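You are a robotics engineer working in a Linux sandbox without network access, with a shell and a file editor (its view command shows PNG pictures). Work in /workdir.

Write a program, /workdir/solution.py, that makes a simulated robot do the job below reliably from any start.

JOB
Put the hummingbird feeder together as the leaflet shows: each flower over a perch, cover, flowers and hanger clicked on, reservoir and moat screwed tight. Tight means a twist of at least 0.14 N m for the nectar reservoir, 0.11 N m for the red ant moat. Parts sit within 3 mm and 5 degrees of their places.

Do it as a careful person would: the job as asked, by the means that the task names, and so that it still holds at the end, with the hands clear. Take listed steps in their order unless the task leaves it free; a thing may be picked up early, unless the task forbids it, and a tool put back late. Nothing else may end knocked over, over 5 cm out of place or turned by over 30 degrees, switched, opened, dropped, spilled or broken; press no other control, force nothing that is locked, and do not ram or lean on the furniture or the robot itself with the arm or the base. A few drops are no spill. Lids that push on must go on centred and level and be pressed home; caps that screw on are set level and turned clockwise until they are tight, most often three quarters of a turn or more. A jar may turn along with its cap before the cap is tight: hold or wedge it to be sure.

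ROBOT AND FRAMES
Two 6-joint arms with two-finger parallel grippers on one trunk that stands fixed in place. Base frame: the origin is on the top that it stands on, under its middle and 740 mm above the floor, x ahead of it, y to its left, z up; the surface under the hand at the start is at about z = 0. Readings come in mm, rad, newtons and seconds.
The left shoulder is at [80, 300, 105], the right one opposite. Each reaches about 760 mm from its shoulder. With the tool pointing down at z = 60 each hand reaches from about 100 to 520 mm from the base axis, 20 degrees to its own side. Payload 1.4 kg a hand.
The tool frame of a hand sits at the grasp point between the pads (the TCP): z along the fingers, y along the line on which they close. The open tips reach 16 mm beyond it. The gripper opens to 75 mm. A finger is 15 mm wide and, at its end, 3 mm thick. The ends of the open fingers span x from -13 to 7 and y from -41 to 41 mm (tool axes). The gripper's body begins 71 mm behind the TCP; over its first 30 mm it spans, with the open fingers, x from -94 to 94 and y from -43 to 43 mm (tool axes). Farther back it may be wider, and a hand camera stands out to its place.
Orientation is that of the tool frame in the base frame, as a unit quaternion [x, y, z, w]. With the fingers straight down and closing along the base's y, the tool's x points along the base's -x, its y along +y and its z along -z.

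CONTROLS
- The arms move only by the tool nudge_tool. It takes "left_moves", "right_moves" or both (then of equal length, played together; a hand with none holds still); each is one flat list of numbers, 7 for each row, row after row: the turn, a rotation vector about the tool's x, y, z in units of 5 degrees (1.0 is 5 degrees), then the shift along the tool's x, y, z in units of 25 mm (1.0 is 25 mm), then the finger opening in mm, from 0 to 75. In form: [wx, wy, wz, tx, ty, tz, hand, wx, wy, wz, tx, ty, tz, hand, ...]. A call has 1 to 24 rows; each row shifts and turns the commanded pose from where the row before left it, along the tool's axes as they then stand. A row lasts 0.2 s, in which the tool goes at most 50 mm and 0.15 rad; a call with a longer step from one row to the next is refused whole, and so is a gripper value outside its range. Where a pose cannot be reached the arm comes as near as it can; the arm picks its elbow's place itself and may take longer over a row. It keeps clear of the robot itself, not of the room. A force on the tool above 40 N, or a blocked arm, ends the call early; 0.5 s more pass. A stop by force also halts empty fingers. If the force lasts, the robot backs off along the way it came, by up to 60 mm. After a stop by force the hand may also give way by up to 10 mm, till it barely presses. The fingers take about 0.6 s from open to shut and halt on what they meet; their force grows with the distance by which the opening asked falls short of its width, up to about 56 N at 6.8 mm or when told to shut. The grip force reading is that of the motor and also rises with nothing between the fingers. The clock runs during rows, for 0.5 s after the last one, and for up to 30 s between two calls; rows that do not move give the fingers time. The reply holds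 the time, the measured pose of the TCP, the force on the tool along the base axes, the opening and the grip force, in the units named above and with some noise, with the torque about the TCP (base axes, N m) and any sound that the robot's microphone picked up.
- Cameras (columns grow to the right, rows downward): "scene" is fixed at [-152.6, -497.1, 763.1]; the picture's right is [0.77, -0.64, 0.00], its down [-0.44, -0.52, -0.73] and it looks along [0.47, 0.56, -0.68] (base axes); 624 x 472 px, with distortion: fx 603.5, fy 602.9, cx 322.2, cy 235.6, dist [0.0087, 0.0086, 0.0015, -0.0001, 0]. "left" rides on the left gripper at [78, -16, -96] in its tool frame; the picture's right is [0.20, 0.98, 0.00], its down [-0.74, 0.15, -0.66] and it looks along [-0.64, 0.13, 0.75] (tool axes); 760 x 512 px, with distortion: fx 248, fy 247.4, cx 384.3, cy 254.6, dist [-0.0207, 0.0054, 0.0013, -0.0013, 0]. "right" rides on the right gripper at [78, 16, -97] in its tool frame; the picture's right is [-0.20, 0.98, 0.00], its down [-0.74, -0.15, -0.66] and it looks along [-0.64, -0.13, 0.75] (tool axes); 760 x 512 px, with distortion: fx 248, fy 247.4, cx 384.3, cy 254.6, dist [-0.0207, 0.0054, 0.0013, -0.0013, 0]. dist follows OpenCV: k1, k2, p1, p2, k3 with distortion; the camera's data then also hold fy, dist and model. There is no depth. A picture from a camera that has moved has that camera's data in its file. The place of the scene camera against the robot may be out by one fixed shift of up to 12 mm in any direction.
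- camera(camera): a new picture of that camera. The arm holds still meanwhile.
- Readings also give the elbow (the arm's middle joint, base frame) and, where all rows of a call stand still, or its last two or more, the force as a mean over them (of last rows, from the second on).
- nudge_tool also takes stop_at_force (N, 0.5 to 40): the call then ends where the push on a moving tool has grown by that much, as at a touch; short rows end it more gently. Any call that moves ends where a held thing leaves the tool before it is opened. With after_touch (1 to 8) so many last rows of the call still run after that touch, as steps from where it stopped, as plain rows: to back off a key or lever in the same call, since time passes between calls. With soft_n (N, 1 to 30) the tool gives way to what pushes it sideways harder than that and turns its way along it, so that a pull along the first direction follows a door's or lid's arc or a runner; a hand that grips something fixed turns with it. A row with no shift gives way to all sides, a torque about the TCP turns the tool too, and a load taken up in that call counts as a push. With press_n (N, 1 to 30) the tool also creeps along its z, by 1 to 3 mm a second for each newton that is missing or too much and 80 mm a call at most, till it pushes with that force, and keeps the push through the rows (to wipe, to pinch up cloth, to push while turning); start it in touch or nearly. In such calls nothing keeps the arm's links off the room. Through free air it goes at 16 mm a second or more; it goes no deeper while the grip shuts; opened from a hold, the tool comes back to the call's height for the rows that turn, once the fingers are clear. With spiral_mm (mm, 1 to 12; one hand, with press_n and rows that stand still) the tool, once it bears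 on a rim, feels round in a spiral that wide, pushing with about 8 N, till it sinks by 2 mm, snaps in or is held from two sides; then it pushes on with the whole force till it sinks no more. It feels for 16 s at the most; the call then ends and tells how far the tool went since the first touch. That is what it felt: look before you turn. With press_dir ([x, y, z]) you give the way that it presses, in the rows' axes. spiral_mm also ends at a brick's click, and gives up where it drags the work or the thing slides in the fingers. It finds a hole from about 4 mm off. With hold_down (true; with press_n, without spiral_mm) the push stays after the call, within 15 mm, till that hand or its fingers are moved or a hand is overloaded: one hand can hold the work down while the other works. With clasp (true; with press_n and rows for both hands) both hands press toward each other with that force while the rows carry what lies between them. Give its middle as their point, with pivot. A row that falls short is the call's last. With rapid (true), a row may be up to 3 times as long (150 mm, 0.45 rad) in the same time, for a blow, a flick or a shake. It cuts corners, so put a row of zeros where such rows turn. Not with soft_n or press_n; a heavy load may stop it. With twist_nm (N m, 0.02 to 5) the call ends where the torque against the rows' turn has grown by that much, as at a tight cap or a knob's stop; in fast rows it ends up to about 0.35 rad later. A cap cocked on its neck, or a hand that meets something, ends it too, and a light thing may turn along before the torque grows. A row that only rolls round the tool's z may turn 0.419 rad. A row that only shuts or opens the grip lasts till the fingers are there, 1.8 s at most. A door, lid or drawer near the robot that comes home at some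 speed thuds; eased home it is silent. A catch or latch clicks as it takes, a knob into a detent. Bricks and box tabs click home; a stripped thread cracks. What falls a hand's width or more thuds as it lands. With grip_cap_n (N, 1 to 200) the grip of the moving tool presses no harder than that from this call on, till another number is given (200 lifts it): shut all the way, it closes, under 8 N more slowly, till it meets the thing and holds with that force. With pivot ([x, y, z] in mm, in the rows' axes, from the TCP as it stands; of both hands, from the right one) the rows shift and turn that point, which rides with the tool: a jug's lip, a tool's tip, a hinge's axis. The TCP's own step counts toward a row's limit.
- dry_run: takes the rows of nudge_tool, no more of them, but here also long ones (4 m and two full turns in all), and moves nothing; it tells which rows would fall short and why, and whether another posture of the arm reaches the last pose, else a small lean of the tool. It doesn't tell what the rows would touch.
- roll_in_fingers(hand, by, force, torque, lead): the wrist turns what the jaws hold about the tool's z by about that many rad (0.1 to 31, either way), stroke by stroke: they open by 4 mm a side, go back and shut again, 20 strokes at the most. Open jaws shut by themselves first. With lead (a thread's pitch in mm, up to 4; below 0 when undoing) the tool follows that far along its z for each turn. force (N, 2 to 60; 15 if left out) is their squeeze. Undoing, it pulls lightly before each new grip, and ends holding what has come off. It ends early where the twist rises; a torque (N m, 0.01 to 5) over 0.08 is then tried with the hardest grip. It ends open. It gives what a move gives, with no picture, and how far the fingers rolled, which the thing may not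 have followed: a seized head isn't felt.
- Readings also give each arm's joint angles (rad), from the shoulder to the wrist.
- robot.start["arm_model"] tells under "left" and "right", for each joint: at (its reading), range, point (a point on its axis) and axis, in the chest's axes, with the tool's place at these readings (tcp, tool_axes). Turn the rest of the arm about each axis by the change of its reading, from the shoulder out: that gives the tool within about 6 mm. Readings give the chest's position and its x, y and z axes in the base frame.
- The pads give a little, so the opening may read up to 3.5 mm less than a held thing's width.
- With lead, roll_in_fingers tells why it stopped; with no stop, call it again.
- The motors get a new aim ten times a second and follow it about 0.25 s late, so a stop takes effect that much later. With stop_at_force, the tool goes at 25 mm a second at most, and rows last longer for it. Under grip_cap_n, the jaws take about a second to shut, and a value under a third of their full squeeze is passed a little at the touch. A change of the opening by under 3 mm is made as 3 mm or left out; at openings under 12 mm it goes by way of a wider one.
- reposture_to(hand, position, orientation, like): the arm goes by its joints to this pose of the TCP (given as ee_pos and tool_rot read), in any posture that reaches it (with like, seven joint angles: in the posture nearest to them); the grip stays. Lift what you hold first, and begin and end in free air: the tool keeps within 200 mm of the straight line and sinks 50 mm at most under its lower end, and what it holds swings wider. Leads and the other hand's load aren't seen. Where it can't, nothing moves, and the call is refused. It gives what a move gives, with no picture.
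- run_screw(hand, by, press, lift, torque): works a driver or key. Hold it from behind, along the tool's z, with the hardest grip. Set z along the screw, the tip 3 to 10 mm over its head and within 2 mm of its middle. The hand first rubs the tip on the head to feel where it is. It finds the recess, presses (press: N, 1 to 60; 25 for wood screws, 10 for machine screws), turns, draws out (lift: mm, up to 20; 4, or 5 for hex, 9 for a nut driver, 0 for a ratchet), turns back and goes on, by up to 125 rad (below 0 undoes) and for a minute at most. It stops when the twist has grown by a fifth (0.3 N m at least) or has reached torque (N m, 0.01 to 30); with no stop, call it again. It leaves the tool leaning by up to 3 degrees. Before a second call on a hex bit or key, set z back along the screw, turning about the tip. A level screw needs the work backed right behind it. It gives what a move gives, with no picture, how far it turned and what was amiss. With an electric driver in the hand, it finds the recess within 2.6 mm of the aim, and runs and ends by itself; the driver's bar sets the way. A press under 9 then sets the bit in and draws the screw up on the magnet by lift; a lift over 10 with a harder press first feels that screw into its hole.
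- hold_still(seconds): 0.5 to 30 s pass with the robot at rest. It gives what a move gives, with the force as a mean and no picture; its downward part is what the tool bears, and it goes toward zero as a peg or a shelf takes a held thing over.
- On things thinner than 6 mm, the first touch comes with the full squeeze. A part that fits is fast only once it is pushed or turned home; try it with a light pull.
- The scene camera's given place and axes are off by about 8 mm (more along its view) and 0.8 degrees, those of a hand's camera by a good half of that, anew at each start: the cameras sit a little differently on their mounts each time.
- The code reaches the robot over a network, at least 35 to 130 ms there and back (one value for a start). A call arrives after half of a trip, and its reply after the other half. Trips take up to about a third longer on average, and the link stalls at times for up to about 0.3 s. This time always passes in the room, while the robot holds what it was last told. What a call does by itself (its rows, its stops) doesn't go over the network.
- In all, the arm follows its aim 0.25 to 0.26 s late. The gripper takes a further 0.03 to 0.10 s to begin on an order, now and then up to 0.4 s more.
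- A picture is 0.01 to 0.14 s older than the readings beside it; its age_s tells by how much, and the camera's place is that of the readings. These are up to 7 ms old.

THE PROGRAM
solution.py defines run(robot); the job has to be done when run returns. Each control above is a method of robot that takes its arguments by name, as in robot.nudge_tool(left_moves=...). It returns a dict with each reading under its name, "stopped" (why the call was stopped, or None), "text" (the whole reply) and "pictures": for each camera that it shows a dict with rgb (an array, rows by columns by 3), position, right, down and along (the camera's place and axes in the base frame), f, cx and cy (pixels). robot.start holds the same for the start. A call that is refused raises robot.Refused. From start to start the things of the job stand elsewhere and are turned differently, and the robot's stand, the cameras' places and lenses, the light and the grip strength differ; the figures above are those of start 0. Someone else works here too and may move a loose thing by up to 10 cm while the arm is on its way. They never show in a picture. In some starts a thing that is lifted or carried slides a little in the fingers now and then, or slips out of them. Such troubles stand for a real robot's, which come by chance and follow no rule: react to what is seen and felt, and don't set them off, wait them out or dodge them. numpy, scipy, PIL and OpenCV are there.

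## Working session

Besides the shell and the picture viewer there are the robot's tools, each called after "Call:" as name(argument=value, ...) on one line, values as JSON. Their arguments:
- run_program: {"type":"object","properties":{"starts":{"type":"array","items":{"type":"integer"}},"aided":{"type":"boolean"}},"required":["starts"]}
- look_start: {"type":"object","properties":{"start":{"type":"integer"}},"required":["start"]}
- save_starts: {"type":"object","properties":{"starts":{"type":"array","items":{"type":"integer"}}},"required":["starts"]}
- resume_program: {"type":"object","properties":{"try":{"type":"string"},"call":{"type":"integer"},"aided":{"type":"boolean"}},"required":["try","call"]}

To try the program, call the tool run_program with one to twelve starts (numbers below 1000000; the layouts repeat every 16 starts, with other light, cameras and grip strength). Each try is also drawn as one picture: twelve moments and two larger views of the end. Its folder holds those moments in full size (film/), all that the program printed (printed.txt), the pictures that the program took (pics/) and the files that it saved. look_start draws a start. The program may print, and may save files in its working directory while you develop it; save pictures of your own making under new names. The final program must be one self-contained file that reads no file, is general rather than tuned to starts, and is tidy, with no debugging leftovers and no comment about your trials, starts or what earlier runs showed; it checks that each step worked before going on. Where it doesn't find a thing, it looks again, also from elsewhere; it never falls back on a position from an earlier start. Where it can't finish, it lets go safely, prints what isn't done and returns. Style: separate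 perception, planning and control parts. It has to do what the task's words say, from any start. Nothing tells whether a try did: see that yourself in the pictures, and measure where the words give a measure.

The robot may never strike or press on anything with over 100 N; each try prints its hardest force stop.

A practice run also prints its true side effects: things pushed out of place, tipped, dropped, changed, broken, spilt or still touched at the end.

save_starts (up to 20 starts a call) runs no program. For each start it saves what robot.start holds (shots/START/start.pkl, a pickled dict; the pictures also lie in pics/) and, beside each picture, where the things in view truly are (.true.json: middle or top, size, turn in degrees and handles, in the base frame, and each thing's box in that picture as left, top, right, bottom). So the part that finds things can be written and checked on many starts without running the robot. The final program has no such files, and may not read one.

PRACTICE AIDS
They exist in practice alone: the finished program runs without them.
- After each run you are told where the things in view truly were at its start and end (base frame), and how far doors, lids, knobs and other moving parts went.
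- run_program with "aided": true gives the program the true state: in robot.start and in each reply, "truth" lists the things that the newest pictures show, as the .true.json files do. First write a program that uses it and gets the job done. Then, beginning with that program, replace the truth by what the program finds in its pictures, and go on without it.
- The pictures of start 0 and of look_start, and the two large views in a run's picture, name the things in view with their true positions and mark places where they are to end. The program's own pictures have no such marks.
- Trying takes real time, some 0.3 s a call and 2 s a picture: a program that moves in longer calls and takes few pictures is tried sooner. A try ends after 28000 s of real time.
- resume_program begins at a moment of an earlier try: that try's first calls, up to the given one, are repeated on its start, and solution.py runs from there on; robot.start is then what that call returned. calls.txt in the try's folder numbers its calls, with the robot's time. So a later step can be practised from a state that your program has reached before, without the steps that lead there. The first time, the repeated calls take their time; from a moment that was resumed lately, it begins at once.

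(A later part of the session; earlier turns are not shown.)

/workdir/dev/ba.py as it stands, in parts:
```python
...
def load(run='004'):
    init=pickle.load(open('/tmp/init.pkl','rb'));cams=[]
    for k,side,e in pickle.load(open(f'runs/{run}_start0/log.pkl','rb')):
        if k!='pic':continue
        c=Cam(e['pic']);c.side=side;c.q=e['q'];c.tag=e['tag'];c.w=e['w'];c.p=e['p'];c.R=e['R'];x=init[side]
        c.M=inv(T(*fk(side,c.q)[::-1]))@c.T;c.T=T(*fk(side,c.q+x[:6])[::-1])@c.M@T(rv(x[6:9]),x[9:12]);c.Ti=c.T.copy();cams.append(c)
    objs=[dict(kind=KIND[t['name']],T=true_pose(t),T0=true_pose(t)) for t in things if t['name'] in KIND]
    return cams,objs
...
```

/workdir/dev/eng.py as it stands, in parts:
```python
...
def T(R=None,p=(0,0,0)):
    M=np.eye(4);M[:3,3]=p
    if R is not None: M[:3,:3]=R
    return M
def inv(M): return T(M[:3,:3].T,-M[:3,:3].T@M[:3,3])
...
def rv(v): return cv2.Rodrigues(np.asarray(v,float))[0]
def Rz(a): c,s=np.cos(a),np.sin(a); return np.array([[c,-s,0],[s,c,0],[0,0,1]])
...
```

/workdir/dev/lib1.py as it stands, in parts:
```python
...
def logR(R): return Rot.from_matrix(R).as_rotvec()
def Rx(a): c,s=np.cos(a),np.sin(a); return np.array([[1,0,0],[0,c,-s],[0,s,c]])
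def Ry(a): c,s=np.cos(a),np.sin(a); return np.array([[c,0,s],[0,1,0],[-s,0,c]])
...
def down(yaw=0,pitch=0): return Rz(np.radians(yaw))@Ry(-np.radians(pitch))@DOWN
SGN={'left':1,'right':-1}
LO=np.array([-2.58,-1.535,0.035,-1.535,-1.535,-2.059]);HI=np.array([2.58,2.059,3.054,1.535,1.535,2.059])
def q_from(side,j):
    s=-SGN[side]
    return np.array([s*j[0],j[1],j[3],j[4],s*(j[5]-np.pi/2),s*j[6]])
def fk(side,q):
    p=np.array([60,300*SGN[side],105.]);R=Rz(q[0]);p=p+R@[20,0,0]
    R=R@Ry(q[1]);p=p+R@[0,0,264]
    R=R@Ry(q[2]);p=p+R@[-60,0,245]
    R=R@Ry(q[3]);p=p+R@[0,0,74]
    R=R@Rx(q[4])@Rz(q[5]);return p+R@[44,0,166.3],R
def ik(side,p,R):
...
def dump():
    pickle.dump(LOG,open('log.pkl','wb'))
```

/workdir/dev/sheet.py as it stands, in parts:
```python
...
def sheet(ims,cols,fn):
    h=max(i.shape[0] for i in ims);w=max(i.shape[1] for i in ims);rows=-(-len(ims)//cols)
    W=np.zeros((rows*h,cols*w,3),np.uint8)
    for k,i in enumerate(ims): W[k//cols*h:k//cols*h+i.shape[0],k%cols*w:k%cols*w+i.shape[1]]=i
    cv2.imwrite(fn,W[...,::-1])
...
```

```bash
cd /workdir; cat dev/errm.py; cat dev/ba.py; cat dev/sheet.py; cat map.py
```

```text
import sys;sys.path.insert(0,'/workdir/dev')
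from ba import *
from scipy.optimize import least_squares
def chain(side,q):
    p=np.array([60,300*SGN[side],105.]);A=[np.array([0,0,1.])];O=[p];R=Rz(q[0]);p=p+R@[20,0,0];C=[]
    for i,v in((1,[0,0,264]),(2,[-60,0,245]),(3,[0,0,74])):
        A.append(R[:,1]);O.append(p);R=R@Ry(q[i]);n=p+R@v;C.append((p+n)/2);p=n
    A.append(R[:,0]);O.append(p);R=R@Rx(q[4]);A.append(R[:,2]);O.append(p);R=R@Rz(q[5]);C+= [p+R@[0,0,15],p+R@[0,0,70]]
    return np.array(A),np.array(O),np.array(C)
def grav(side,q):
    A,O,C=chain(side,q);m=np.array([1.47,0.98,0.47,0.4,0.6]);t=np.zeros(6)
    for j in range(1,6):
        for k in range(j-1,5): t[j]+=A[j]@np.cross((C[k]-O[j])/1000,[0,0,-9.81*m[k]])
    return t
def fitm(D,parts,verbose=True):
    side=D[0]['side'];M=D[0]['M'];names=[];sig=[]
    S=dict(off=[.05]*6,mount=[.008]*3+[4]*3,comp=[.01]*4,base=[.01]*3+[5]*3,scale=[.02]*6,back=[.01]*6,sin=[.01]*12,gs=[.01]*4,fr=[.5]*6)
    for k in parts: names+=[k]*len(S[k]);sig+=S[k]
    names=np.array(names);sig=np.array(sig)
    for d in D: d['g']=grav(side,d['q']);d['L']=np.linalg.cholesky(np.linalg.inv(np.linalg.inv(d['H'])+np.diag([.001**2]*3+[.2**2]*3))).T
    def pose(x,d):
        g=lambda k:x[names==k];q=d['q'].copy()
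        if 'off' in parts:q+=g('off')
        if 'comp' in parts:q[1:5]+=g('comp')*d['g'][1:5]
        if 'gs' in parts:q[1:5]+=g('gs')*np.tanh(d['g'][1:5]/0.15)
        if 'scale' in parts:q+=g('scale')*d['q']
        if 'sin' in parts:q+=g('sin')[:6]*np.sin(d['q'])+g('sin')[6:]*np.cos(d['q'])
        if 'back' in parts:q+=g('back')*d['dir']
        if 'fr' in parts:q+=g('fr')*d['dq']
        X=T(*fk(side,q)[::-1])@M
        if 'mount' in parts:X=X@T(rv(g('mount')[:3]),g('mount')[3:])
        if 'base' in parts:B=T(None,[60,300*SGN[side],0]);X=B@T(rv(g('base')[:3]),g('base')[3:])@inv(B)@X
        return X
    def err(x,d): E=inv(d['T'])@pose(x,d);return np.r_[logR(E[:3,:3]),E[:3,3]]
    s=least_squares(lambda z:np.r_[np.concatenate([d['L']@err(z*sig,d) for d in D]),z],np.zeros(len(sig)),loss='soft_l1',f_scale=2);x=s.x*sig
    E=np.array([err(x,d) for d in D])
    print(side,parts,'cost %.0f'%s.cost,'rms deg',np.degrees(E[:,:3].std(0)).round(2),'mm',E[:,3:].std(0).round(2))
    if verbose:
        for k in parts: v=x[names==k];print('     ',k,np.where(sig[names==k]<.1,np.degrees(v),v).round(2))
    return x,pose
import sys;sys.path.insert(0,'/workdir/dev')
from lib1 import *
from shapes import *
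from sheet import sheet
import json,copy
things=json.load(open('shots/0/pics/000_scene.true.json'))['things']
def true_pose(t):
    k=KIND[t['name']];c=np.array(t['centre'],float);a=np.radians(t['yaw'])
    if k=='perch': R=Rz(a);return T(R,np.r_[c[:2],0]-R@[13.7,0,0])
    if k=='bottle':
        u=Rz(np.radians(32))@[1,0,0];R=np.array([np.cross([0,0,1],u),[0,0,1],u]).T;return T(R,c-u*74.5)
    if k=='hanger':
        u=Rz(np.radians(-88))@[np.cos(.19),0,-np.sin(.19)];x=Rz(a)@[1,0,0];R=np.array([x,np.cross(u,x),u]).T;return T(R,c-u*31.5)
    return T(Rz(a),np.r_[c[:2],0])
def load(run='004'):
    init=pickle.load(open('/tmp/init.pkl','rb'));cams=[]
    for k,side,e in pickle.load(open(f'runs/{run}_start0/log.pkl','rb')):
        if k!='pic':continue
        c=Cam(e['pic']);c.side=side;c.q=e['q'];c.tag=e['tag'];c.w=e['w'];c.p=e['p'];c.R=e['R'];x=init[side]
        c.M=inv(T(*fk(side,c.q)[::-1]))@c.T;c.T=T(*fk(side,c.q+x[:6])[::-1])@c.M@T(rv(x[6:9]),x[9:12]);c.Ti=c.T.copy();cams.append(c)
    objs=[dict(kind=KIND[t['name']],T=true_pose(t),T0=true_pose(t)) for t in things if t['name'] in KIND]
    return cams,objs
def collect(c,objs,meshes,R,maxd=330,sp=3):
    Ci=inv(c.T);bodies=[(fingers(c.w+3),inv(c.M))];idx=[]
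    for j,o in enumerate(objs):
        m=meshes[o['kind']];M=Ci@o['T'];C=app(M,m.mid)
        if C[2]+m.rad>40 and np.linalg.norm(C)<maxd+150 and abs(C[0])<1.6*C[2]+2*m.rad and abs(C[1])<1.1*C[2]+2*m.rad: bodies.append((m,M));idx.append(j)
    out=[]
    for b,j in enumerate(idx,1):
        if np.linalg.norm(app(bodies[b][1],bodies[b][0].mid))>maxd: continue
        o=outline(c,bodies,b,sp)
        if o is None or len(o['u'])<8: continue
        kind=objs[j]['kind'];o['plain']=o['behind']<0
        o['off'],o['e']=measure(c,o,R,HUE[kind],o['plain']&(kind!='bottle'));o['j']=j;out.append(o)
    return out
def overlay(c,O,centre,half,size=500):
    s=size/(2*half);M=np.array([[-s,0,size/2+s*centre[0]],[0,-s,size/2+s*centre[1]]],float)
    im=cv2.warpAffine(c.rgb,M,(size,size),flags=cv2.INTER_CUBIC);im=(255*(im/255.)**0.7).astype(np.uint8)
    for o in O:
        for u,n,f,e in zip(o['u'],o['n'],o['off'],o['e']):
            a=(M@np.r_[u,1]*16).astype(int);b=(M@np.r_[u+n*f,1]*16).astype(int)
            if e>2: cv2.line(im,tuple(a),tuple(b),(0,255,255),1,cv2.LINE_AA,4)
            cv2.circle(im,tuple(a),20,(0,0,255),-1,cv2.LINE_AA,4)
    return im
def step(cams,objs,P,R,free_shape=(),free_obj=True,kinds=None,sig=0.5,fixed=()):
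    meshes={k:Mesh(pieces(k,P[k])) for k in P}
    sp=[(k,n) for k in free_shape for n in P[k] if (k,n) not in fixed];dV={}
    for k,n in sp:
        d=dict(P[k]);d[n]+=0.01;dV[k,n]=(np.vstack([v for v,f in pieces(k,d)])-meshes[k].V)/0.01
    nc,no=len(cams),len(objs);N=6*(nc+no)+len(sp);H=np.zeros((N,N));g=np.zeros(N);allr=[]
    for i,c in enumerate(cams):
        c.O=collect(c,objs,meshes,R)
        for o in c.O:
            ob=objs[o['j']];k=ob['kind']
            if kinds and k not in kinds: continue
            C=o['C'];n=o['n']*c.f;G=np.c_[n,-(n*C[:,:2]).sum(1)/C[:,2]]/C[:,2:]
            M=inv(c.T)@ob['T'];Go=G@M[:3,:3];X=app(inv(M),C)
            cols=list(range(6*i,6*i+6))+list(range(6*(nc+o['j']),6*(nc+o['j'])+6));J=[-np.cross(C,G),-G,np.cross(X,Go),Go]
            for z,(kk,nn) in enumerate(sp):
                if kk==k:
                    d=dV[k,nn];d=d[o['E'][:,0]]*(1-o['t'][:,None])+d[o['E'][:,1]]*o['t'][:,None];J.append((d*Go).sum(1)[:,None]);cols.append(6*(nc+no)+z)
            J=np.hstack(J);r=o['off'];w=np.clip(o['e']/8,0,1)**2/(1+(r/(R/3))**2)*np.where(o['plain'],1,0.5)/sig**2/4
            H[np.ix_(cols,cols)]+=J.T@(J*w[:,None]);g[cols]+=J.T@(w*r);allr+=list(r[o['e']>5])
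        D_=inv(c.T)@c.Ti;W=np.r_[[1/0.03**2]*3,[1/6**2]*3];H[range(6*i,6*i+6),range(6*i,6*i+6)]+=W;g[6*i:6*i+6]+=W*np.r_[logR(D_[:3,:3]),D_[:3,3]]
    for j,ob in enumerate(objs):
        a=6*(nc+j);D_=inv(ob['T'])@ob['T0'];lying=ob['kind'] in('bottle','hanger')
        s=np.array([.1,.1,.1,3,3,3] if lying else [1e-4,1e-4,.01,.3 if ob['kind']!='perch' else .5,.3,0.01])
        if not free_obj: s=s*1e-3
        H[range(a,a+6),range(a,a+6)]+=1/s**2;g[a:a+6]+=np.r_[logR(D_[:3,:3]),D_[:3,3]]/s**2
    for z in range(len(sp)): H[6*(nc+no)+z,6*(nc+no)+z]+=1/(1. if sp[z][1] not in('a0','a1') else .03)**2
    x=np.linalg.solve(H,g)
    for i,c in enumerate(cams): c.T=c.T@T(rv(x[6*i:6*i+3]),x[6*i+3:6*i+6]);c.H=H[6*i:6*i+6,6*i:6*i+6]
    for j,ob in enumerate(objs): a=6*(nc+j);ob['T']=ob['T']@T(rv(x[a:a+3]),x[a+3:a+6])
    for z,(k,n) in enumerate(sp): P[k][n]+=x[6*(nc+no)+z]
    print('R',R,'med',np.median(np.abs(allr)).round(3),len(allr),flush=True)
def show(cams,objs,P,kinds,fn,per=4,size=500,which=None):
    ims=[]
    for k in kinds:
        m=Mesh(pieces(k,P[k]));cs=[c for c in cams if KIND.get(c.tag)==k]
        cs=[cs[i] for i in which] if which else cs[::max(1,len(cs)//per)][:per] if len(cs)!=6 else [cs[i] for i in(0,2,3,4)][:per]
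        for c in cs:
            ob=min((o for o in objs if o['kind']==k),key=lambda o:np.linalg.norm(o['T'][:3,3]-c.p));X=app(ob['T'],m.V);u=c.proj(X);u=np.clip(u,0,[760,512])
            ims.append(overlay(c,c.O,(u.min(0)+u.max(0))/2,np.ptp(u,axis=0).max()*0.58,size))
    sheet(ims,per,fn)
import sys;sys.path.insert(0,'/workdir/dev')
from lib1 import *
import cv2
def proj(pic,P):
    R=np.array([pic['right'],pic['down'],pic['along']]);c=(np.atleast_2d(P)-pic['position'])@R.T
    K=np.array([[pic['f'],0,pic['cx']],[0,pic['fy'],pic['cy']],[0,0,1]])
    return cv2.projectPoints(c.astype(float),np.zeros(3),np.zeros(3),K,np.array(pic['dist'],float))[0][:,0]
def sheet(ims,cols,fn):
    h=max(i.shape[0] for i in ims);w=max(i.shape[1] for i in ims);rows=-(-len(ims)//cols)
    W=np.zeros((rows*h,cols*w,3),np.uint8)
    for k,i in enumerate(ims): W[k//cols*h:k//cols*h+i.shape[0],k%cols*w:k%cols*w+i.shape[1]]=i
    cv2.imwrite(fn,W[...,::-1])
def crop(rgb,c,half,size,gamma=1):
    s=size/(2*half);M=np.array([[-s,0,size/2+s*c[0]],[0,-s,size/2+s*c[1]]],float)
    o=cv2.warpAffine(rgb,M,(size,size),flags=cv2.INTER_CUBIC)
    return (255*(o/255.)**gamma).astype(np.uint8)
def lookat(pic,P,halfmm,size,gamma=0.7):
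    P=np.array(P,float);a=P-pic['position'];D=np.linalg.norm(a);a/=D
    r=np.cross(-np.array(pic['down']),a);r=-r/np.linalg.norm(r);r=np.cross(a,pic['down']);r/=np.linalg.norm(r);dn=np.cross(a,r)
    g=(np.arange(size)-size/2+.5)/size*2*halfmm
    X=P+g[None,:,None]*r+g[:,None,None]*dn
    R=np.array([pic['right'],pic['down'],pic['along']]);c=(X-pic['position'])@R.T
    x=c[...,0]/c[...,2];y=c[...,1]/c[...,2];k1,k2,p1,p2,k3=pic['dist'];r2=x*x+y*y;k=1+k1*r2+k2*r2*r2
    u=pic['f']*(x*k+2*p1*x*y+p2*(r2+2*x*x))+pic['cx'];v=pic['fy']*(y*k+p1*(r2+2*y*y)+2*p2*x*y)+pic['cy']
    o=cv2.remap(pic['rgb'],u.astype(np.float32),v.astype(np.float32),cv2.INTER_CUBIC)
    return (255*(o/255.)**gamma).astype(np.uint8)
import json,numpy as np,cv2
col={'feeder basin':(0,0,150),'white baffle ring':(160,160,160),'green perch':(0,140,0),'feeder cover':(0,0,255),'yellow flower port':(0,200,220),'nectar reservoir':(180,150,255),'red ant moat':(50,0,200),'hanger':(0,0,0),'drying block':(80,160,200),'leaflet':(200,100,0)}
S=0.3
W=np.full((4*300,4*480,3),255,np.uint8)
for s in range(16):
    im=np.full((300,480,3),255,np.uint8)
    P=lambda x,y:(int(240-y*S),int(270-x*S))
    t=json.load(open(f'shots/{s}/pics/000_scene.true.json'))
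    for sy in(300,-300):
        cv2.circle(im,P(60,sy),int(35*S),(0,0,0),1); cv2.circle(im,P(60,sy),int(520*S),(220,220,220),1)
    cv2.circle(im,P(0,0),int(45*S),(0,0,0),1)
    for x in t['things']:
        c=x['centre'];n=x['name'];a=np.radians(x['yaw'])
        if n in('leaflet','drying block'):
            R=np.array([[np.cos(a),-np.sin(a)],[np.sin(a),np.cos(a)]])
            pts=[P(*(np.array(c[:2])+R@np.array([i*x['size'][0]/2,j*x['size'][1]/2]))) for i,j in((1,1),(1,-1),(-1,-1),(-1,1))]
            cv2.polylines(im,[np.array(pts)],True,col[n],2)
        else:
            r=x['size'][0]/2
            if n in('nectar reservoir','hanger'): cv2.circle(im,P(*c[:2]),int(x['size'][2]/2*S),col[n],1)
            cv2.circle(im,P(*c[:2]),int(r*S),col[n],-1)
    cv2.putText(im,str(s),(5,20),0,0.7,(0,0,0),2);cv2.rectangle(im,(0,0),(479,299),(0,0,0),1)
    W[300*(s//4):300*(s//4+1),480*(s%4):480*(s%4+1)]=im
cv2.imwrite('/tmp/map.png',W)
```

```bash
cd /workdir; python3 map.py; cat shots/0/pics/000_scene.true.json | head -c 3500; echo; cat solution.py
```

```text
{"time_s": 0.0, "things": [{"name": "feeder basin", "centre": [250.0, 21.0, 13.0], "size": [144.0, 144.0, 26.0], "yaw": -64.0, "tilt": 0, "foot_top_z": [0.0, 26.0], "box": [246, 263, 355, 351]}, {"name": "white baffle ring", "centre": [422.0, 457.0, 9.0], "size": [70.0, 70.0, 18.0], "yaw": -120.0, "tilt": 0, "foot_top_z": [0.0, 18.0], "box": [220, 140, 254, 162]}, {"name": "green perch", "centre": [169.0, 316.0, 10.0], "size": [43.0, 44.0, 19.0], "yaw": 160.0, "tilt": 0, "foot_top_z": [0.0, 19.0], "box": [153, 223, 178, 245]}, {"name": "green perch", "centre": [328.0, 389.0, 10.0], "size": [43.0, 44.0, 19.0], "yaw": 97.0, "tilt": 0, "foot_top_z": [0.0, 19.0], "box": [203, 173, 226, 189]}, {"name": "green perch", "centre":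 [349.0, -336.0, 10.0], "size": [43.0, 44.0, 19.0], "yaw": 141.0, "tilt": 0, "foot_top_z": [0.0, 19.0], "box": [499, 408, 537, 438]}, {"name": "green perch", "centre": [431.0, 35.0, 10.0], "size": [43.0, 44.0, 19.0], "yaw": -166.0, "tilt": 0, "foot_top_z": [0.0, 19.0], "box": [358, 239, 384, 264]}, {"name": "feeder cover", "centre": [364.0, 266.0, 15.0], "size": [141.0, 141.0, 29.0], "yaw": -87.0, "tilt": 0, "foot_top_z": [0.0, 29.0], "box": [231, 179, 304, 230]}, {"name": "yellow flower port", "centre": [219.0, 187.0, 11.0], "size": [28.0, 28.0, 22.0], "yaw": -86.0, "tilt": 0, "foot_top_z": [0.0, 22.0], "box": [219, 247, 235, 264]}, {"name": "yellow flower port", "centre": [216.0, -201.0, 11.0], "size": [28.0, 28.0, 22.0], "yaw": -122.0, "tilt": 0, "foot_top_z": [0.0, 22.0], "box": [372, 394, 381, 409]}, {"name": "yellow flower port", "centre": [419.0, 105.0, 11.0], "size": [28.0, 28.0, 22.0], "yaw": -137.0, "tilt": 0, "foot_top_z": [0.0, 22.0], "box": [336, 222, 351, 240]}, {"name": "yellow flower port", "centre": [360.0, -244.0, 11.0], "size": [28.0, 28.0, 22.0], "yaw": -26.0, "tilt": 0, "foot_top_z": [0.0, 22.0], "box": [464, 361, 483, 380]}, {"name": "nectar reservoir", "centre": [155.0, -69.0, 29.0], "size": [58.0, 58.0, 149.0], "yaw": -58.0, "tilt": 89, "foot_top_z": [-5.0, 63.0], "box": [265, 322, 316, 412]}, {"name": "red ant moat", "centre": [445.0, -286.0, 20.0], "size": [48.0, 48.0, 40.0], "yaw": -120.0, "tilt": 0, "foot_top_z": [0.0, 40.0], "box": [511, 339, 550, 377]}, {"name": "hanger", "centre": [447.0, -42.0, 8.0], "size": [34.0, 28.0, 63.0], "yaw": 2.0, "tilt": 101, "foot_top_z": [-12.0, 28.0], "box": [394, 252, 413, 270]}, {"name": "drying block", "centre": [410.0, -150.0, 13.0], "size": [80.0, 80.0, 26.0], "yaw": -90.0, "tilt": 0, "foot_top_z": [0.0,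 26.0]}, {"name": "leaflet", "centre": [614.0, 20.0, 133.0], "size": [420.0, 193.0, 265.0], "yaw": -90.0, "tilt": 0, "foot_top_z": [0.0, 265.0], "box": [339, 40, 603, 275]}]}
import sys;sys.path.insert(0,'/workdir/dev')
from lib1 import *
def run(robot):
    R=Arm(robot,'right');s='right'
    def rep(tag,d): print(tag,'dq',np.degrees(R.q-ik(s,R.cp,R.cR)).round(2),'q',np.degrees(R.q-q0).round(2),'F',d[s+'_wrist_force'],d[s+'_wrist_torque'],(R.p-R.cp).round(1))
    q0=R.q
    d=R.goj([270,-400,100],down(-20,20),grip=4,show=False);q0=R.q;rep('move',d)
    for t in(.5,.5,1,2,4): d=robot.hold_still(seconds=t);R.upd(d);rep('hold',d)
    d=R.goj([270,-400,60],down(-20,0),show=False);q0=R.q;rep('move',d)
    for t in(.5,.5,1,2,4): d=robot.hold_still(seconds=t);R.upd(d);rep('hold',d)
    qc=ik(s,R.cp,R.cR);q0=R.q
    step=np.radians([.1,.15,.2,.4,.3,.3])*[1,-1,1,-1,1,1]
    for k in list(range(1,9))+list(range(7,-9,-1))+list(range(-7,1)):
        d=R.play([fk(s,qc+k*step)],show=False);rep(f'step {k:2d}',d)
    # dither
    for amp in(1,2):
      for sg in(1,-1):
        R.goj([270,-400,70],down(-20,10*sg),show=False);d=R.goj([270,-400,60],down(-20,0),show=False);rep('come',d)
        a=np.radians([.3,.5,.6,1.5,1,1])*amp*[1,-1,1,-1,1,1]
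        d=R.play([fk(s,qc+a*f) for f in(1,1,-.8,-.8,.6,.6,-.4,-.4,.2,.2,0,0)],show=False);rep('dither',d)
    q0=R.q
    for z in list(range(30,-5,-3))+[0,6,12,18,24,30]:
        d=R.go([270,-400,z],down(-20,0),show=False);rep(f'z {z}',d)
        if d['stopped']: break
    R.go([270,-400,22],down(-20,0))
    for n in (5,10,20):
        d=robot.nudge_tool(right_moves=[0,0,0,0,0,0,4]*8,press_n=n);R.upd(d);rep('press',d);print([l for l in d['text'].split('\n') if not l.startswith(('left_','chest'))])
        d=robot.hold_still(seconds=1);R.upd(d);rep('after',d)
    for k in range(3):
        d=robot.nudge_tool(right_moves=[0,0,0,0,0,-.3,4]);R.upd(d);rep('up',d)
    dump()
```

View /tmp/map.png

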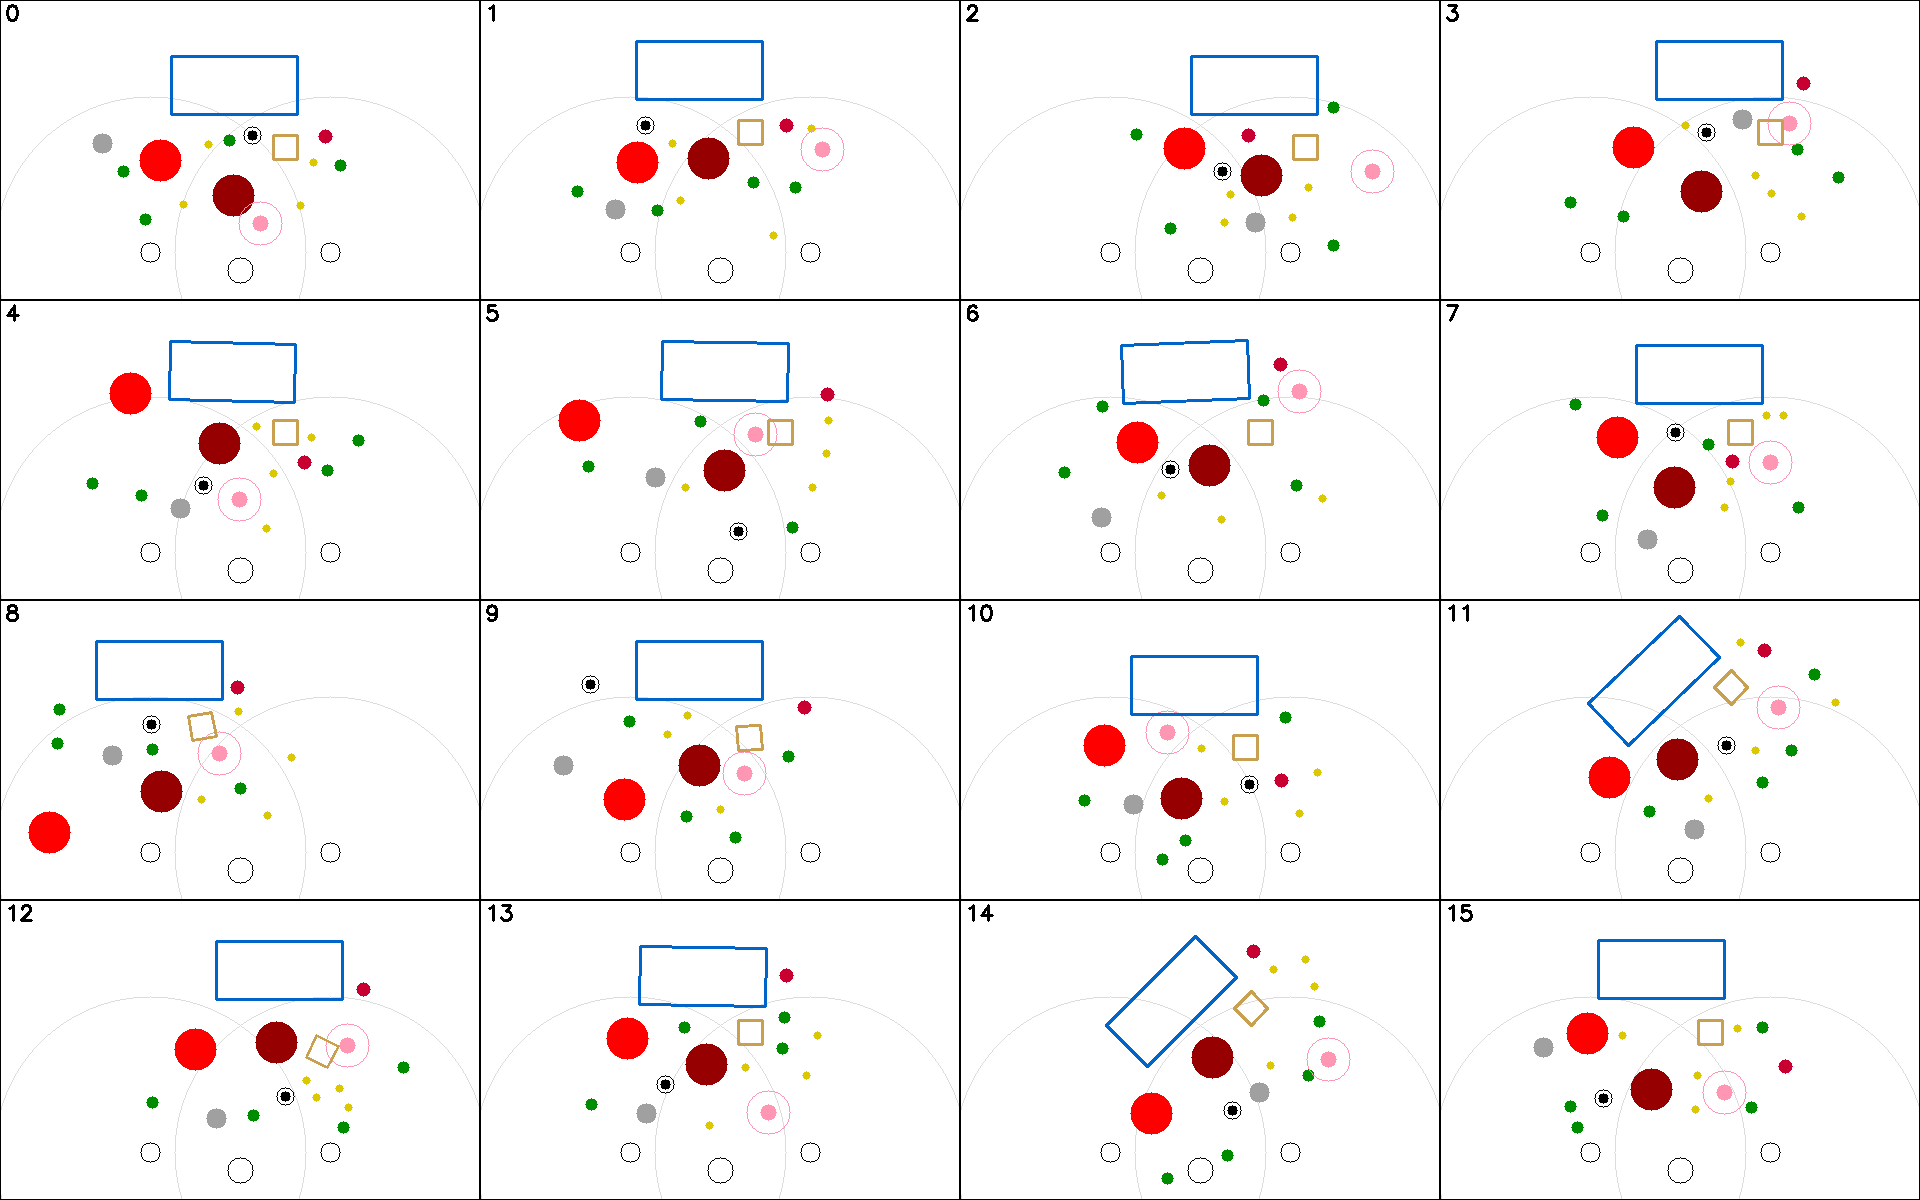

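View /workdir/start0/pics/000_scene.png

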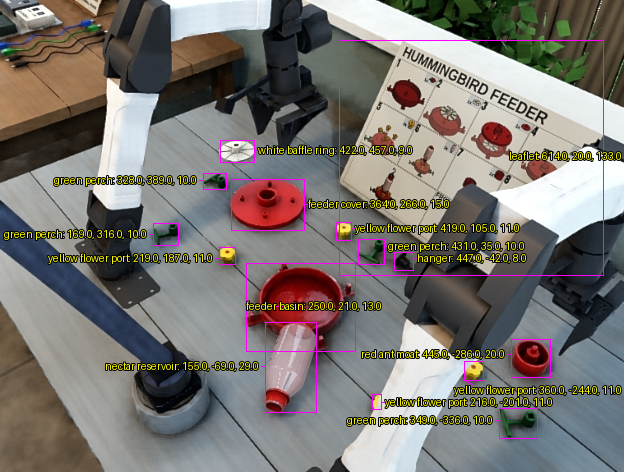

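```bash
cd /workdir; cat > dev/lib2.py <<'EOF'
import sys;sys.path.insert(0,'/workdir/dev')
from lib1 import rv,logR,Rx,Ry,Rz,down,SGN,LO,HI,q_from,fk,ik,Rot
import numpy as np,pickle,glob,os,cv2
from eng import T,inv,app
D=np.radians
def chain(side,q):
    p=np.array([60,300*SGN[side],105.]);A=[np.array([0,0,1.])];O=[p];R=Rz(q[0]);p=p+R@[20,0,0];C=[]
    for i,v in((1,[0,0,264]),(2,[-60,0,245]),(3,[0,0,74])):
        A.append(R[:,1]);O.append(p);R=R@Ry(q[i]);n=p+R@v;C.append((p+n)/2);p=n
    A.append(R[:,0]);O.append(p);R=R@Rx(q[4]);A.append(R[:,2]);O.append(p);R=R@Rz(q[5]);C+= [p+R@[0,0,15],p+R@[0,0,70]]
    return np.array(A),np.array(O),np.array(C)
def grav(side,q):
    A,O,C=chain(side,q);m=np.array([1.47,0.98,0.47,0.4,0.6]);t=np.zeros(6)
    for j in range(1,6):
        for k in range(j-1,5): t[j]+=A[j]@np.cross((C[k]-O[j])/1000,[0,0,-9.81*m[k]])
    return t
CAL=dict(right=dict(off=D([-0.07,1.5,-1.0,-1.2,-0.97,-2.35]),base=[0.23,-1.65,0,-2.5,-1,1],comp=D([0,0.03,0.17,0.38,1.1,0])),
 left=dict(off=D([0.58,-0.36,-0.57,-1.8,0.81,5.94]),base=[-0.12,-0.56,0,-15.1,-5.7,-6.7],comp=D([0,0.08,-0.22,0.92,1.72,0])))
def baseT(side):
    b=CAL[side]['base'];B=T(None,[60,300*SGN[side],0]);return B@T(rv(D(b[:3])),b[3:])@inv(B)
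def model(side,q):
    c=CAL[side];return baseT(side)@T(*fk(side,q+c['off']+c['comp']*grav(side,q))[::-1])
def solve(side,X,m=0.01):
    c=CAL[side];Y=inv(baseT(side))@X;q0=ik(side,Y[:3,3],Y[:3,:3])
    if q0 is None: return None
    q=q0-c['off']
    for i in range(2): q=q0-c['off']-c['comp']*grav(side,q)
    return q if (q>LO+m).all() and (q<HI-m).all() else None
SKIP=('_ee_pos','_tool_rot','_wrist_','_grip_w','_grasp_f','_joint a','_elbow','chest','clock','text','truth','pictures','joints allow','mean force','stops so far')
class Rig:
    def __init__(s,robot,resume=None):
        s.r=robot;s.n=0;s.hist={};s.pics=[];s.L=Arm(s,'left');s.R=Arm(s,'right');s.truth={}
        if resume:
            h=pickle.load(open(f'/workdir/runs/{resume[0]}/hist.pkl','rb'));s.hist=h;s.n=resume[1]
            for a,st in zip((s.L,s.R),h[s.n]): a.cp,a.cR,a.grip,a.bias=st;a.upd(st_d) if False else None
        if 'left_ee_pos' in robot.start: s.upd(robot.start)
        if not resume:
            for a in(s.L,s.R): a.cp=a.p.copy();a.cR=a.Rm.copy()
    def upd(s,d):
        s.d=d
        for a in(s.L,s.R): a.upd(d)
    def call(s,name,**kw):
        d=getattr(s.r,name)(**kw);s.n+=1
        if 'left_ee_pos' in d: s.upd(d)
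        extra={k:v for k,v in d.items() if not any(t in k for t in SKIP) and v is not None and k!='taken'}
        if extra: print(f'   [{s.n}]',extra)
        return d
    def save(s):
        s.hist[s.n]=[(a.cp,a.cR,a.grip,a.bias.copy()) for a in(s.L,s.R)];pickle.dump(s.hist,open('hist.pkl','wb'))
    def mark(s,tag):
        s.call('hold_still',seconds=0.5);s.save();print('== MARK',tag,s.n)
    def pic(s,cam,tag='',names=()):
        d=s.call('camera',camera=cam);p=d['pictures'][cam];a=s.L if cam=='left' else s.R
        s.pics.append(dict(cam=cam,tag=tag,pic=p,q=a.q,w=a.w,truth=d.get('truth')));pickle.dump(s.pics,open('pics.pkl','wb'))
        for t in d.get('truth') or []:
            if any(n in t['name'] for n in names): print('     T',tag,t['name'],t['centre'],'yaw',t['yaw'],'tilt',t['tilt'],t['foot_top_z'])
        return d
class Arm:
    def __init__(s,rig,side): s.g=rig;s.side=side;s.grip=75;s.bias=np.zeros(6)
    def upd(s,d):
        k=s.side;s.p=np.array(d[k+'_ee_pos']);s.Rm=Rot.from_quat(d[k+'_tool_rot']).as_matrix();s.q=q_from(k,d[k+'_joint angles'])
        q=ik(k,s.p,s.Rm)
        s.w=d[k+'_grip_width'];s.gf=d[k+'_grasp_force'];s.F=np.array(d[k+'_wrist_force']);s.M=np.array(d[k+'_wrist_torque']);s.X=model(k,s.q)
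    @property
    def qc(s): return ik(s.side,s.cp,s.cR)
    @property
    def Xc(s): return model(s.side,s.qc-s.bias)
    def rep(s,tag,X=None):
        e='' if X is None else f'err {(s.X[:3,3]-X[:3,3]).round(1)} {np.degrees(logR(s.X[:3,:3]@X[:3,:3].T)).round(1)}'
        print(f'[{s.g.n}]',s.side[0],tag,'p',s.X[:3,3].round(1),e,'F',s.F,'M',s.M,'w',s.w,s.gf)
    def rows(s,qs):
        rows=[]
        for q in qs:
            p,R=fk(s.side,q+s.bias);rows+=list(logR(s.cR.T@R)/D(5))+list(s.cR.T@(p-s.cp)/25)+[s.grip];s.cp=p;s.cR=R
        return [float(x) for x in rows]
    def resync(s): s.cp=s.p.copy();s.cR=s.Rm.copy();s.bias=np.zeros(6)
    def play(s,qs,**kw):
        for i in range(0,len(qs),24):
            d=s.g.call('nudge_tool',**{s.side+'_moves':s.rows(qs[i:i+24])},**kw)
            if d['stopped']: s.resync();break
        return d
    def line(s,X,step=25,astep=.1,grip=None,**kw):
        if grip is not None: s.grip=grip
        A=s.Xc;w=logR(A[:3,:3].T@X[:3,:3]);n=int(max(1,np.ceil(np.linalg.norm(X[:3,3]-A[:3,3])/step),np.ceil(np.linalg.norm(w)/astep)))
        qs=[solve(s.side,T(A[:3,:3]@rv(w*i/n),A[:3,3]+(X[:3,3]-A[:3,3])*i/n)) for i in range(1,n+1)]
        assert all(q is not None for q in qs),'unreachable line'
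        return s.play(qs,**kw)
    def joint(s,X,grip=None,**kw):
        if grip is not None: s.grip=grip
        q1=solve(s.side,X);assert q1 is not None,'unreachable'
        s.bias=np.zeros(6);q0=s.qc;n=1
        while True:
            qs=[q0+(q1-q0)*i/n for i in range(n+1)];P=[fk(s.side,q) for q in qs]
            if all(np.linalg.norm(a[0]-b[0])<35 and np.linalg.norm(logR(a[1].T@b[1]))<0.13 for a,b in zip(P,P[1:])): break
            n+=1
        return s.play(qs[1:]+[q1],**kw)
    def settle(s,X,n=4,tol=.5):
        q=solve(s.side,X)
        for i in range(n):
            if np.linalg.norm(s.X[:3,3]-X[:3,3])<tol and abs(q-s.q).max()<D(.4): break
            s.bias=np.clip(s.bias+(q-s.q)*.8,-D(1.5),D(1.5));s.play([q,q])
        s.rep(f'settle{i}',X)
    def hand(s,w,**kw):
        s.grip=w;d=s.g.call('nudge_tool',**{s.side+'_moves':[0,0,0,0,0,0,w]*2},**kw);s.rep('hand');return d
    def press(s,n,rows=8,**kw):
        d=s.g.call('nudge_tool',**{s.side+'_moves':[0,0,0,0,0,0,s.grip]*rows},press_n=n,**kw);s.rep(f'press{n}')
        return d
def P(p,yaw=0,pitch=0): return T(down(yaw,pitch),p)
def up(X,h): return T(None,[0,0,h])@X
EOF
cat > solution.py <<'EOF'
import sys;sys.path.insert(0,'/workdir/dev')
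from lib2 import *
def run(robot):
    g=Rig(robot);L,R=g.L,g.R
    R.joint(P([300,-380,130],-20,10))
    X=P([422,457,11],23,0)
    L.joint(up(X,60),grip=40);L.settle(up(X,60));L.line(up(X,15));L.settle(up(X,15));g.pic('left','pre',['baffle'])
    X=P([422,457,21],23,0)
    L.line(X);L.settle(X);g.pic('left','at',['baffle']);L.hand(0,grip_cap_n=20);g.pic('left','shut',['baffle'])
    L.line(up(X,60));g.pic('left','up',['baffle'])
    Y=P([250,21,21+5],-55,0)
    L.joint(up(Y,55));L.settle(up(Y,55));g.pic('left','over',['baffle','basin'])
    L.line(up(Y,20));L.settle(up(Y,20));g.pic('left','over2',['baffle','basin']);g.mark('over')
    for h in(16,13,10,7,4,1,-1,-3): L.line(up(Y,h));L.rep(f'h{h}',up(Y,h))
    g.pic('left','in',['baffle','basin'])
    L.hand(40);g.pic('left','rel',['baffle','basin']);L.line(up(Y,60));g.pic('left','clear',['baffle','basin']);g.pic('scene')
    g.mark('baffle')
EOF
cat > dev/show.py <<'EOF'
import sys;sys.path.insert(0,'/workdir/dev')
import pickle,cv2,numpy as np,glob
from sheet import sheet
run=sorted(glob.glob('/workdir/runs/*'))[-1] if sys.argv[1]=='-' else glob.glob('/workdir/runs/'+sys.argv[1]+'*')[0]
P=pickle.load(open(run+'/pics.pkl','rb'));sel=[int(x) for x in sys.argv[2].split(',')] if len(sys.argv)>2 and sys.argv[2]!='a' else range(len(P))
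half=int(sys.argv[3]) if len(sys.argv)>3 else 130
ims=[]
for i in sel:
    p=P[i];im=p['pic']['rgb']
    if p['cam']!='scene':
        cy=int(sys.argv[4]) if len(sys.argv)>4 else 250;im=im[max(0,cy-half):cy+half,384-half:384+half][::-1,::-1]
    im=cv2.resize(im,(480,480*im.shape[0]//im.shape[1]),interpolation=cv2.INTER_CUBIC);im=(255*(im/255.)**.75).astype(np.uint8)
    cv2.putText(im,f"{i} {p['cam']} {p['tag']}",(5,20),0,.6,(0,255,255),2);ims.append(im)
sheet(ims,min(4,len(ims)),'/tmp/s.png')
EOF
```

```text
(no output)
```

Call:
run_program(starts=[0], aided=true)

```text
start 0: the program ran to its end; ended at 47 s after 50 calls; force stops 0; side effects: none; picture: runs/007_start0/film.png
truly, at the start (base frame, mm): feeder basin middle [250.0, 21.0, 13.0], turned -64.0 degrees; white baffle ring middle [422.0, 457.0, 9.0], turned -120.0 degrees; green perch middle [169.0, 316.0, 10.0], turned 160.0 degrees; green perch middle [328.0, 389.0, 10.0], turned 97.0 degrees; green perch middle [349.0, -336.0, 10.0], turned 141.0 degrees; green perch middle [431.0, 35.0, 10.0], turned -166.0 degrees; feeder cover middle [364.0, 266.0, 15.0], turned -87.0 degrees; yellow flower port middle [219.0, 187.0, 11.0], turned -86.0 degrees; yellow flower port middle [216.0, -201.0, 11.0], turned -122.0 degrees; yellow flower port middle [419.0, 105.0, 11.0], turned -137.0 degrees; yellow flower port middle [360.0, -244.0, 11.0], turned -26.0 degrees; nectar reservoir middle [155.0, -69.0, 29.0], turned -58.0 degrees; red ant moat middle [445.0, -286.0, 20.0], turned -120.0 degrees; hanger middle [447.0, -42.0, 8.0], turned 2.0 degrees; drying block middle [410.0, -150.0, 13.0], turned -90.0 degrees; leaflet middle [614.0, 20.0, 133.0], turned -90.0 degrees
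truly, at the end (base frame, mm): feeder basin middle [250.0, 21.0, 13.0], turned -64.0 degrees; white baffle ring middle [250.0, 22.0, 13.0], turned 163.0 degrees; green perch middle [169.0, 316.0, 10.0], turned 160.0 degrees; green perch middle [328.0, 389.0, 10.0], turned 97.0 degrees; green perch middle [349.0, -336.0, 10.0], turned 141.0 degrees; green perch middle [431.0, 35.0, 10.0], turned -166.0 degrees; feeder cover middle [364.0, 266.0, 15.0], turned -87.0 degrees; yellow flower port middle [219.0, 187.0, 11.0], turned -86.0 degrees; yellow flower port middle [216.0, -201.0, 11.0], turned -122.0 degrees; yellow flower port middle [419.0, 105.0, 11.0], turned -137.0 degrees; yellow flower port middle [360.0, -244.0, 11.0], turned -26.0 degrees; nectar reservoir middle [154.0, -69.0, 29.0], turned -59.0 degrees; red ant moat middle [445.0, -286.0, 20.0], turned -120.0 degrees; drying block middle [410.0, -150.0, 13.0], turned -90.0 degrees; leaflet middle [614.0, 20.0, 133.0], turned -90.0 degrees
0.3 -1.1] [-0.   0.2 -0. ] F [1.3 0.4 0.1] M [0.02 0.02 0.03] w 40.0 0.0
     T at white baffle ring [422.0, 457.0, 9.0] yaw -120.0 tilt 0 [0.0, 18.0]
[19] l hand p [422.2 456.4  19.6]  F [-1.7 -1.1 -0.2] M [ 0.02 -0.03 -0.02] w 20.4 16.9
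     T shut white baffle ring [423.0, 457.0, 9.0] yaw -119.0 tilt 0 [0.0, 19.0]
     T up white baffle ring [426.0, 459.0, 65.0] yaw -119.0 tilt 0 [56.0, 74.0]
[27] l settle3 p [250.1  19.2  81.6] err [ 0.1 -1.8  0.6] [-0.3 -0.2  0. ] F [-0.9  2.8 -1.9] M [ 0.    0.02 -0.02] w 20.4 16.9
     T over feeder basin [250.0, 21.0, 13.0] yaw -64.0 tilt 0 [0.0, 26.0]
     T over white baffle ring [251.0, 19.0, 71.0] yaw 163.0 tilt 0 [61.0, 80.0]
[33] l settle3 p [251.   20.7  45.9] err [ 1.  -0.3 -0.1] [-0.2 -0.1  0.2] F [ 1.4 -3.4 -0.1] M [-0.06  0.    0.06] w 20.4 17.0
     T over2 feeder basin [250.0, 21.0, 13.0] yaw -64.0 tilt 0 [0.0, 26.0]
     T over2 white baffle ring [251.0, 20.0, 35.0] yaw 163.0 tilt 0 [26.0, 44.0]
== MARK over 35
[36] l h16 p [249.8  22.4  43.2] err [-0.2  1.4  1.2] [0.1 0.1 0.2] F [ 1.3 -1.3  1. ] M [0.04 0.01 0.05] w 20.4 16.5
[37] l h13 p [249.5  22.7  41.5] err [-0.5  1.7  2.5] [0.1 0.1 0.2] F [ 0.8 -2.2  2.3] M [0.06 0.   0.03] w 20.4 16.9
[38] l h10 p [249.   22.3  38.9] err [-1.   1.3  2.9] [-0.   0.   0.1] F [-0.2 -1.2  0.3] M [0.04 0.01 0.01] w 20.4 16.5
[39] l h7 p [249.4  21.8  36.7] err [-0.6  0.8  3.7] [-0.2 -0.1  0.1] F [0.8 0.2 1.6] M [ 0.01 -0.01  0.03] w 20.4 16.9
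[40] l h4 p [249.7  21.4  33.6] err [-0.3  0.4  3.6] [-0.3 -0.2  0.1] F [ 0.4 -0.9  1. ] M [0.02 0.04 0.03] w 20.4 16.4
[41] l h1 p [249.   21.3  30.1] err [-1.   0.3  3.1] [-0.4 -0.3 -0. ] F [ 0.1 -1.   1.7] M [ 0.01 -0.02  0.03] w 20.4 16.7
[42] l h-1 p [249.8  21.4  28.6] err [-0.2  0.4  3.6] [-0.4 -0.2  0.1] F [0.3 0.2 0.6] M [ 0.04 -0.02  0.02] w 20.4 16.5
[43] l h-3 p [250.   22.2  25.9] err [0.  1.2 2.9] [-0.4 -0.3  0.2] F [-1.   0.   0.7] M [0.04 0.02 0.02] w 20.4 17.0
     T in feeder basin [250.0, 21.0, 13.0] yaw -64.0 tilt 0 [0.0, 26.0]
     T in white baffle ring [250.0, 22.0, 16.0] yaw 163.0 tilt 0 [6.0, 25.0]
[45] l hand p [250.7  22.2  25.3]  F [-1.3  1.8  0. ] M [-0.01 -0.02  0.  ] w 40.3 0.0
     T rel feeder basin [250.0, 21.0, 13.0] yaw -64.0 tilt 0 [0.0, 26.0]
     T rel white baffle ring [250.0, 22.0, 13.0] yaw 163.0 tilt 0 [4.0, 22.0]
     T clear feeder basin [250.0, 21.0, 13.0] yaw -64.0 tilt 0 [0.0, 26.0]
     T clear white baffle ring [250.0, 22.0, 13.0] yaw 163.0 tilt 0 [4.0, 22.0]
== MARK baffle 50
```

```bash
cd /workdir; head -20 runs/007_start0/printed.txt; python3 dev/show.py - a 130 250; head -12 runs/007_start0/calls.txt | cut -c1-200
```

```text
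[6] l settle3 p [423.8 458.1  70.6] err [ 1.8  1.1 -0.4] [ 0.3 -0.2  0.2] F [ 0.5  0.7 -1.1] M [-0.01  0.    0.02] w 40.0 0.0
[11] l settle3 p [423.4 457.5  26.2] err [1.4 0.5 0.2] [ 0.2 -0.3  0.2] F [-3.6 -0.8 -0.2] M [ 0.   -0.05  0.03] w 40.0 0.1
     T pre white baffle ring [422.0, 457.0, 9.0] yaw -120.0 tilt 0 [0.0, 18.0]
[17] l settle3 p [421.1 456.7  19.9] err [-0.9 -0.3 -1.1] [-0.   0.2 -0. ] F [1.3 0.4 0.1] M [0.02 0.02 0.03] w 40.0 0.0
     T at white baffle ring [422.0, 457.0, 9.0] yaw -120.0 tilt 0 [0.0, 18.0]
[19] l hand p [422.2 456.4  19.6]  F [-1.7 -1.1 -0.2] M [ 0.02 -0.03 -0.02] w 20.4 16.9
     T shut white baffle ring [423.0, 457.0, 9.0] yaw -119.0 tilt 0 [0.0, 19.0]
     T up white baffle ring [426.0, 459.0, 65.0] yaw -119.0 tilt 0 [56.0, 74.0]
[27] l settle3 p [250.1  19.2  81.6] err [ 0.1 -1.8  0.6] [-0.3 -0.2  0. ] F [-0.9  2.8 -1.9] M [ 0.    0.02 -0.02] w 20.4 16.9
     T over feeder basin [250.0, 21.0, 13.0] yaw -64.0 tilt 0 [0.0, 26.0]
     T over white baffle ring [251.0, 19.0, 71.0] yaw 163.0 tilt 0 [61.0, 80.0]
[33] l settle3 p [251.   20.7  45.9] err [ 1.  -0.3 -0.1] [-0.2 -0.1  0.2] F [ 1.4 -3.4 -0.1] M [-0.06  0.    0.06] w 20.4 17.0
     T over2 feeder basin [250.0, 21.0, 13.0] yaw -64.0 tilt 0 [0.0, 26.0]
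     T over2 white baffle ring [251.0, 20.0, 35.0] yaw 163.0 tilt 0 [26.0, 44.0]
== MARK over 35
[36] l h16 p [249.8  22.4  43.2] err [-0.2  1.4  1.2] [0.1 0.1 0.2] F [ 1.3 -1.3  1. ] M [0.04 0.01 0.05] w 20.4 16.5
[37] l h13 p [249.5  22.7  41.5] err [-0.5  1.7  2.5] [0.1 0.1 0.2] F [ 0.8 -2.2  2.3] M [0.06 0.   0.03] w 20.4 16.9
[38] l h10 p [249.   22.3  38.9] err [-1.   1.3  2.9] [-0.   0.   0.1] F [-0.2 -1.2  0.3] M [0.04 0.01 0.01] w 20.4 16.5
[39] l h7 p [249.4  21.8  36.7] err [-0.6  0.8  3.7] [-0.2 -0.1  0.1] F [0.8 0.2 1.6] M [ 0.01 -0.01  0.03] w 20.4 16.9
[40] l h4 p [249.7  21.4  33.6] err [-0.3  0.4  3.6] [-0.3 -0.2  0.1] F [ 0.4 -0.9  1. ] M [0.02 0.04 0.03] w 20.4 16.4
1 1.6 s nudge_tool
2 3.6 s nudge_tool
3 4.6 s nudge_tool
4 5.6 s nudge_tool
5 6.6 s nudge_tool
6 7.6 s nudge_tool
7 8.6 s nudge_tool
8 9.7 s nudge_tool
9 10.7 s nudge_tool
10 11.7 s nudge_tool
11 12.7 s nudge_tool
12 12.8 s camera
```

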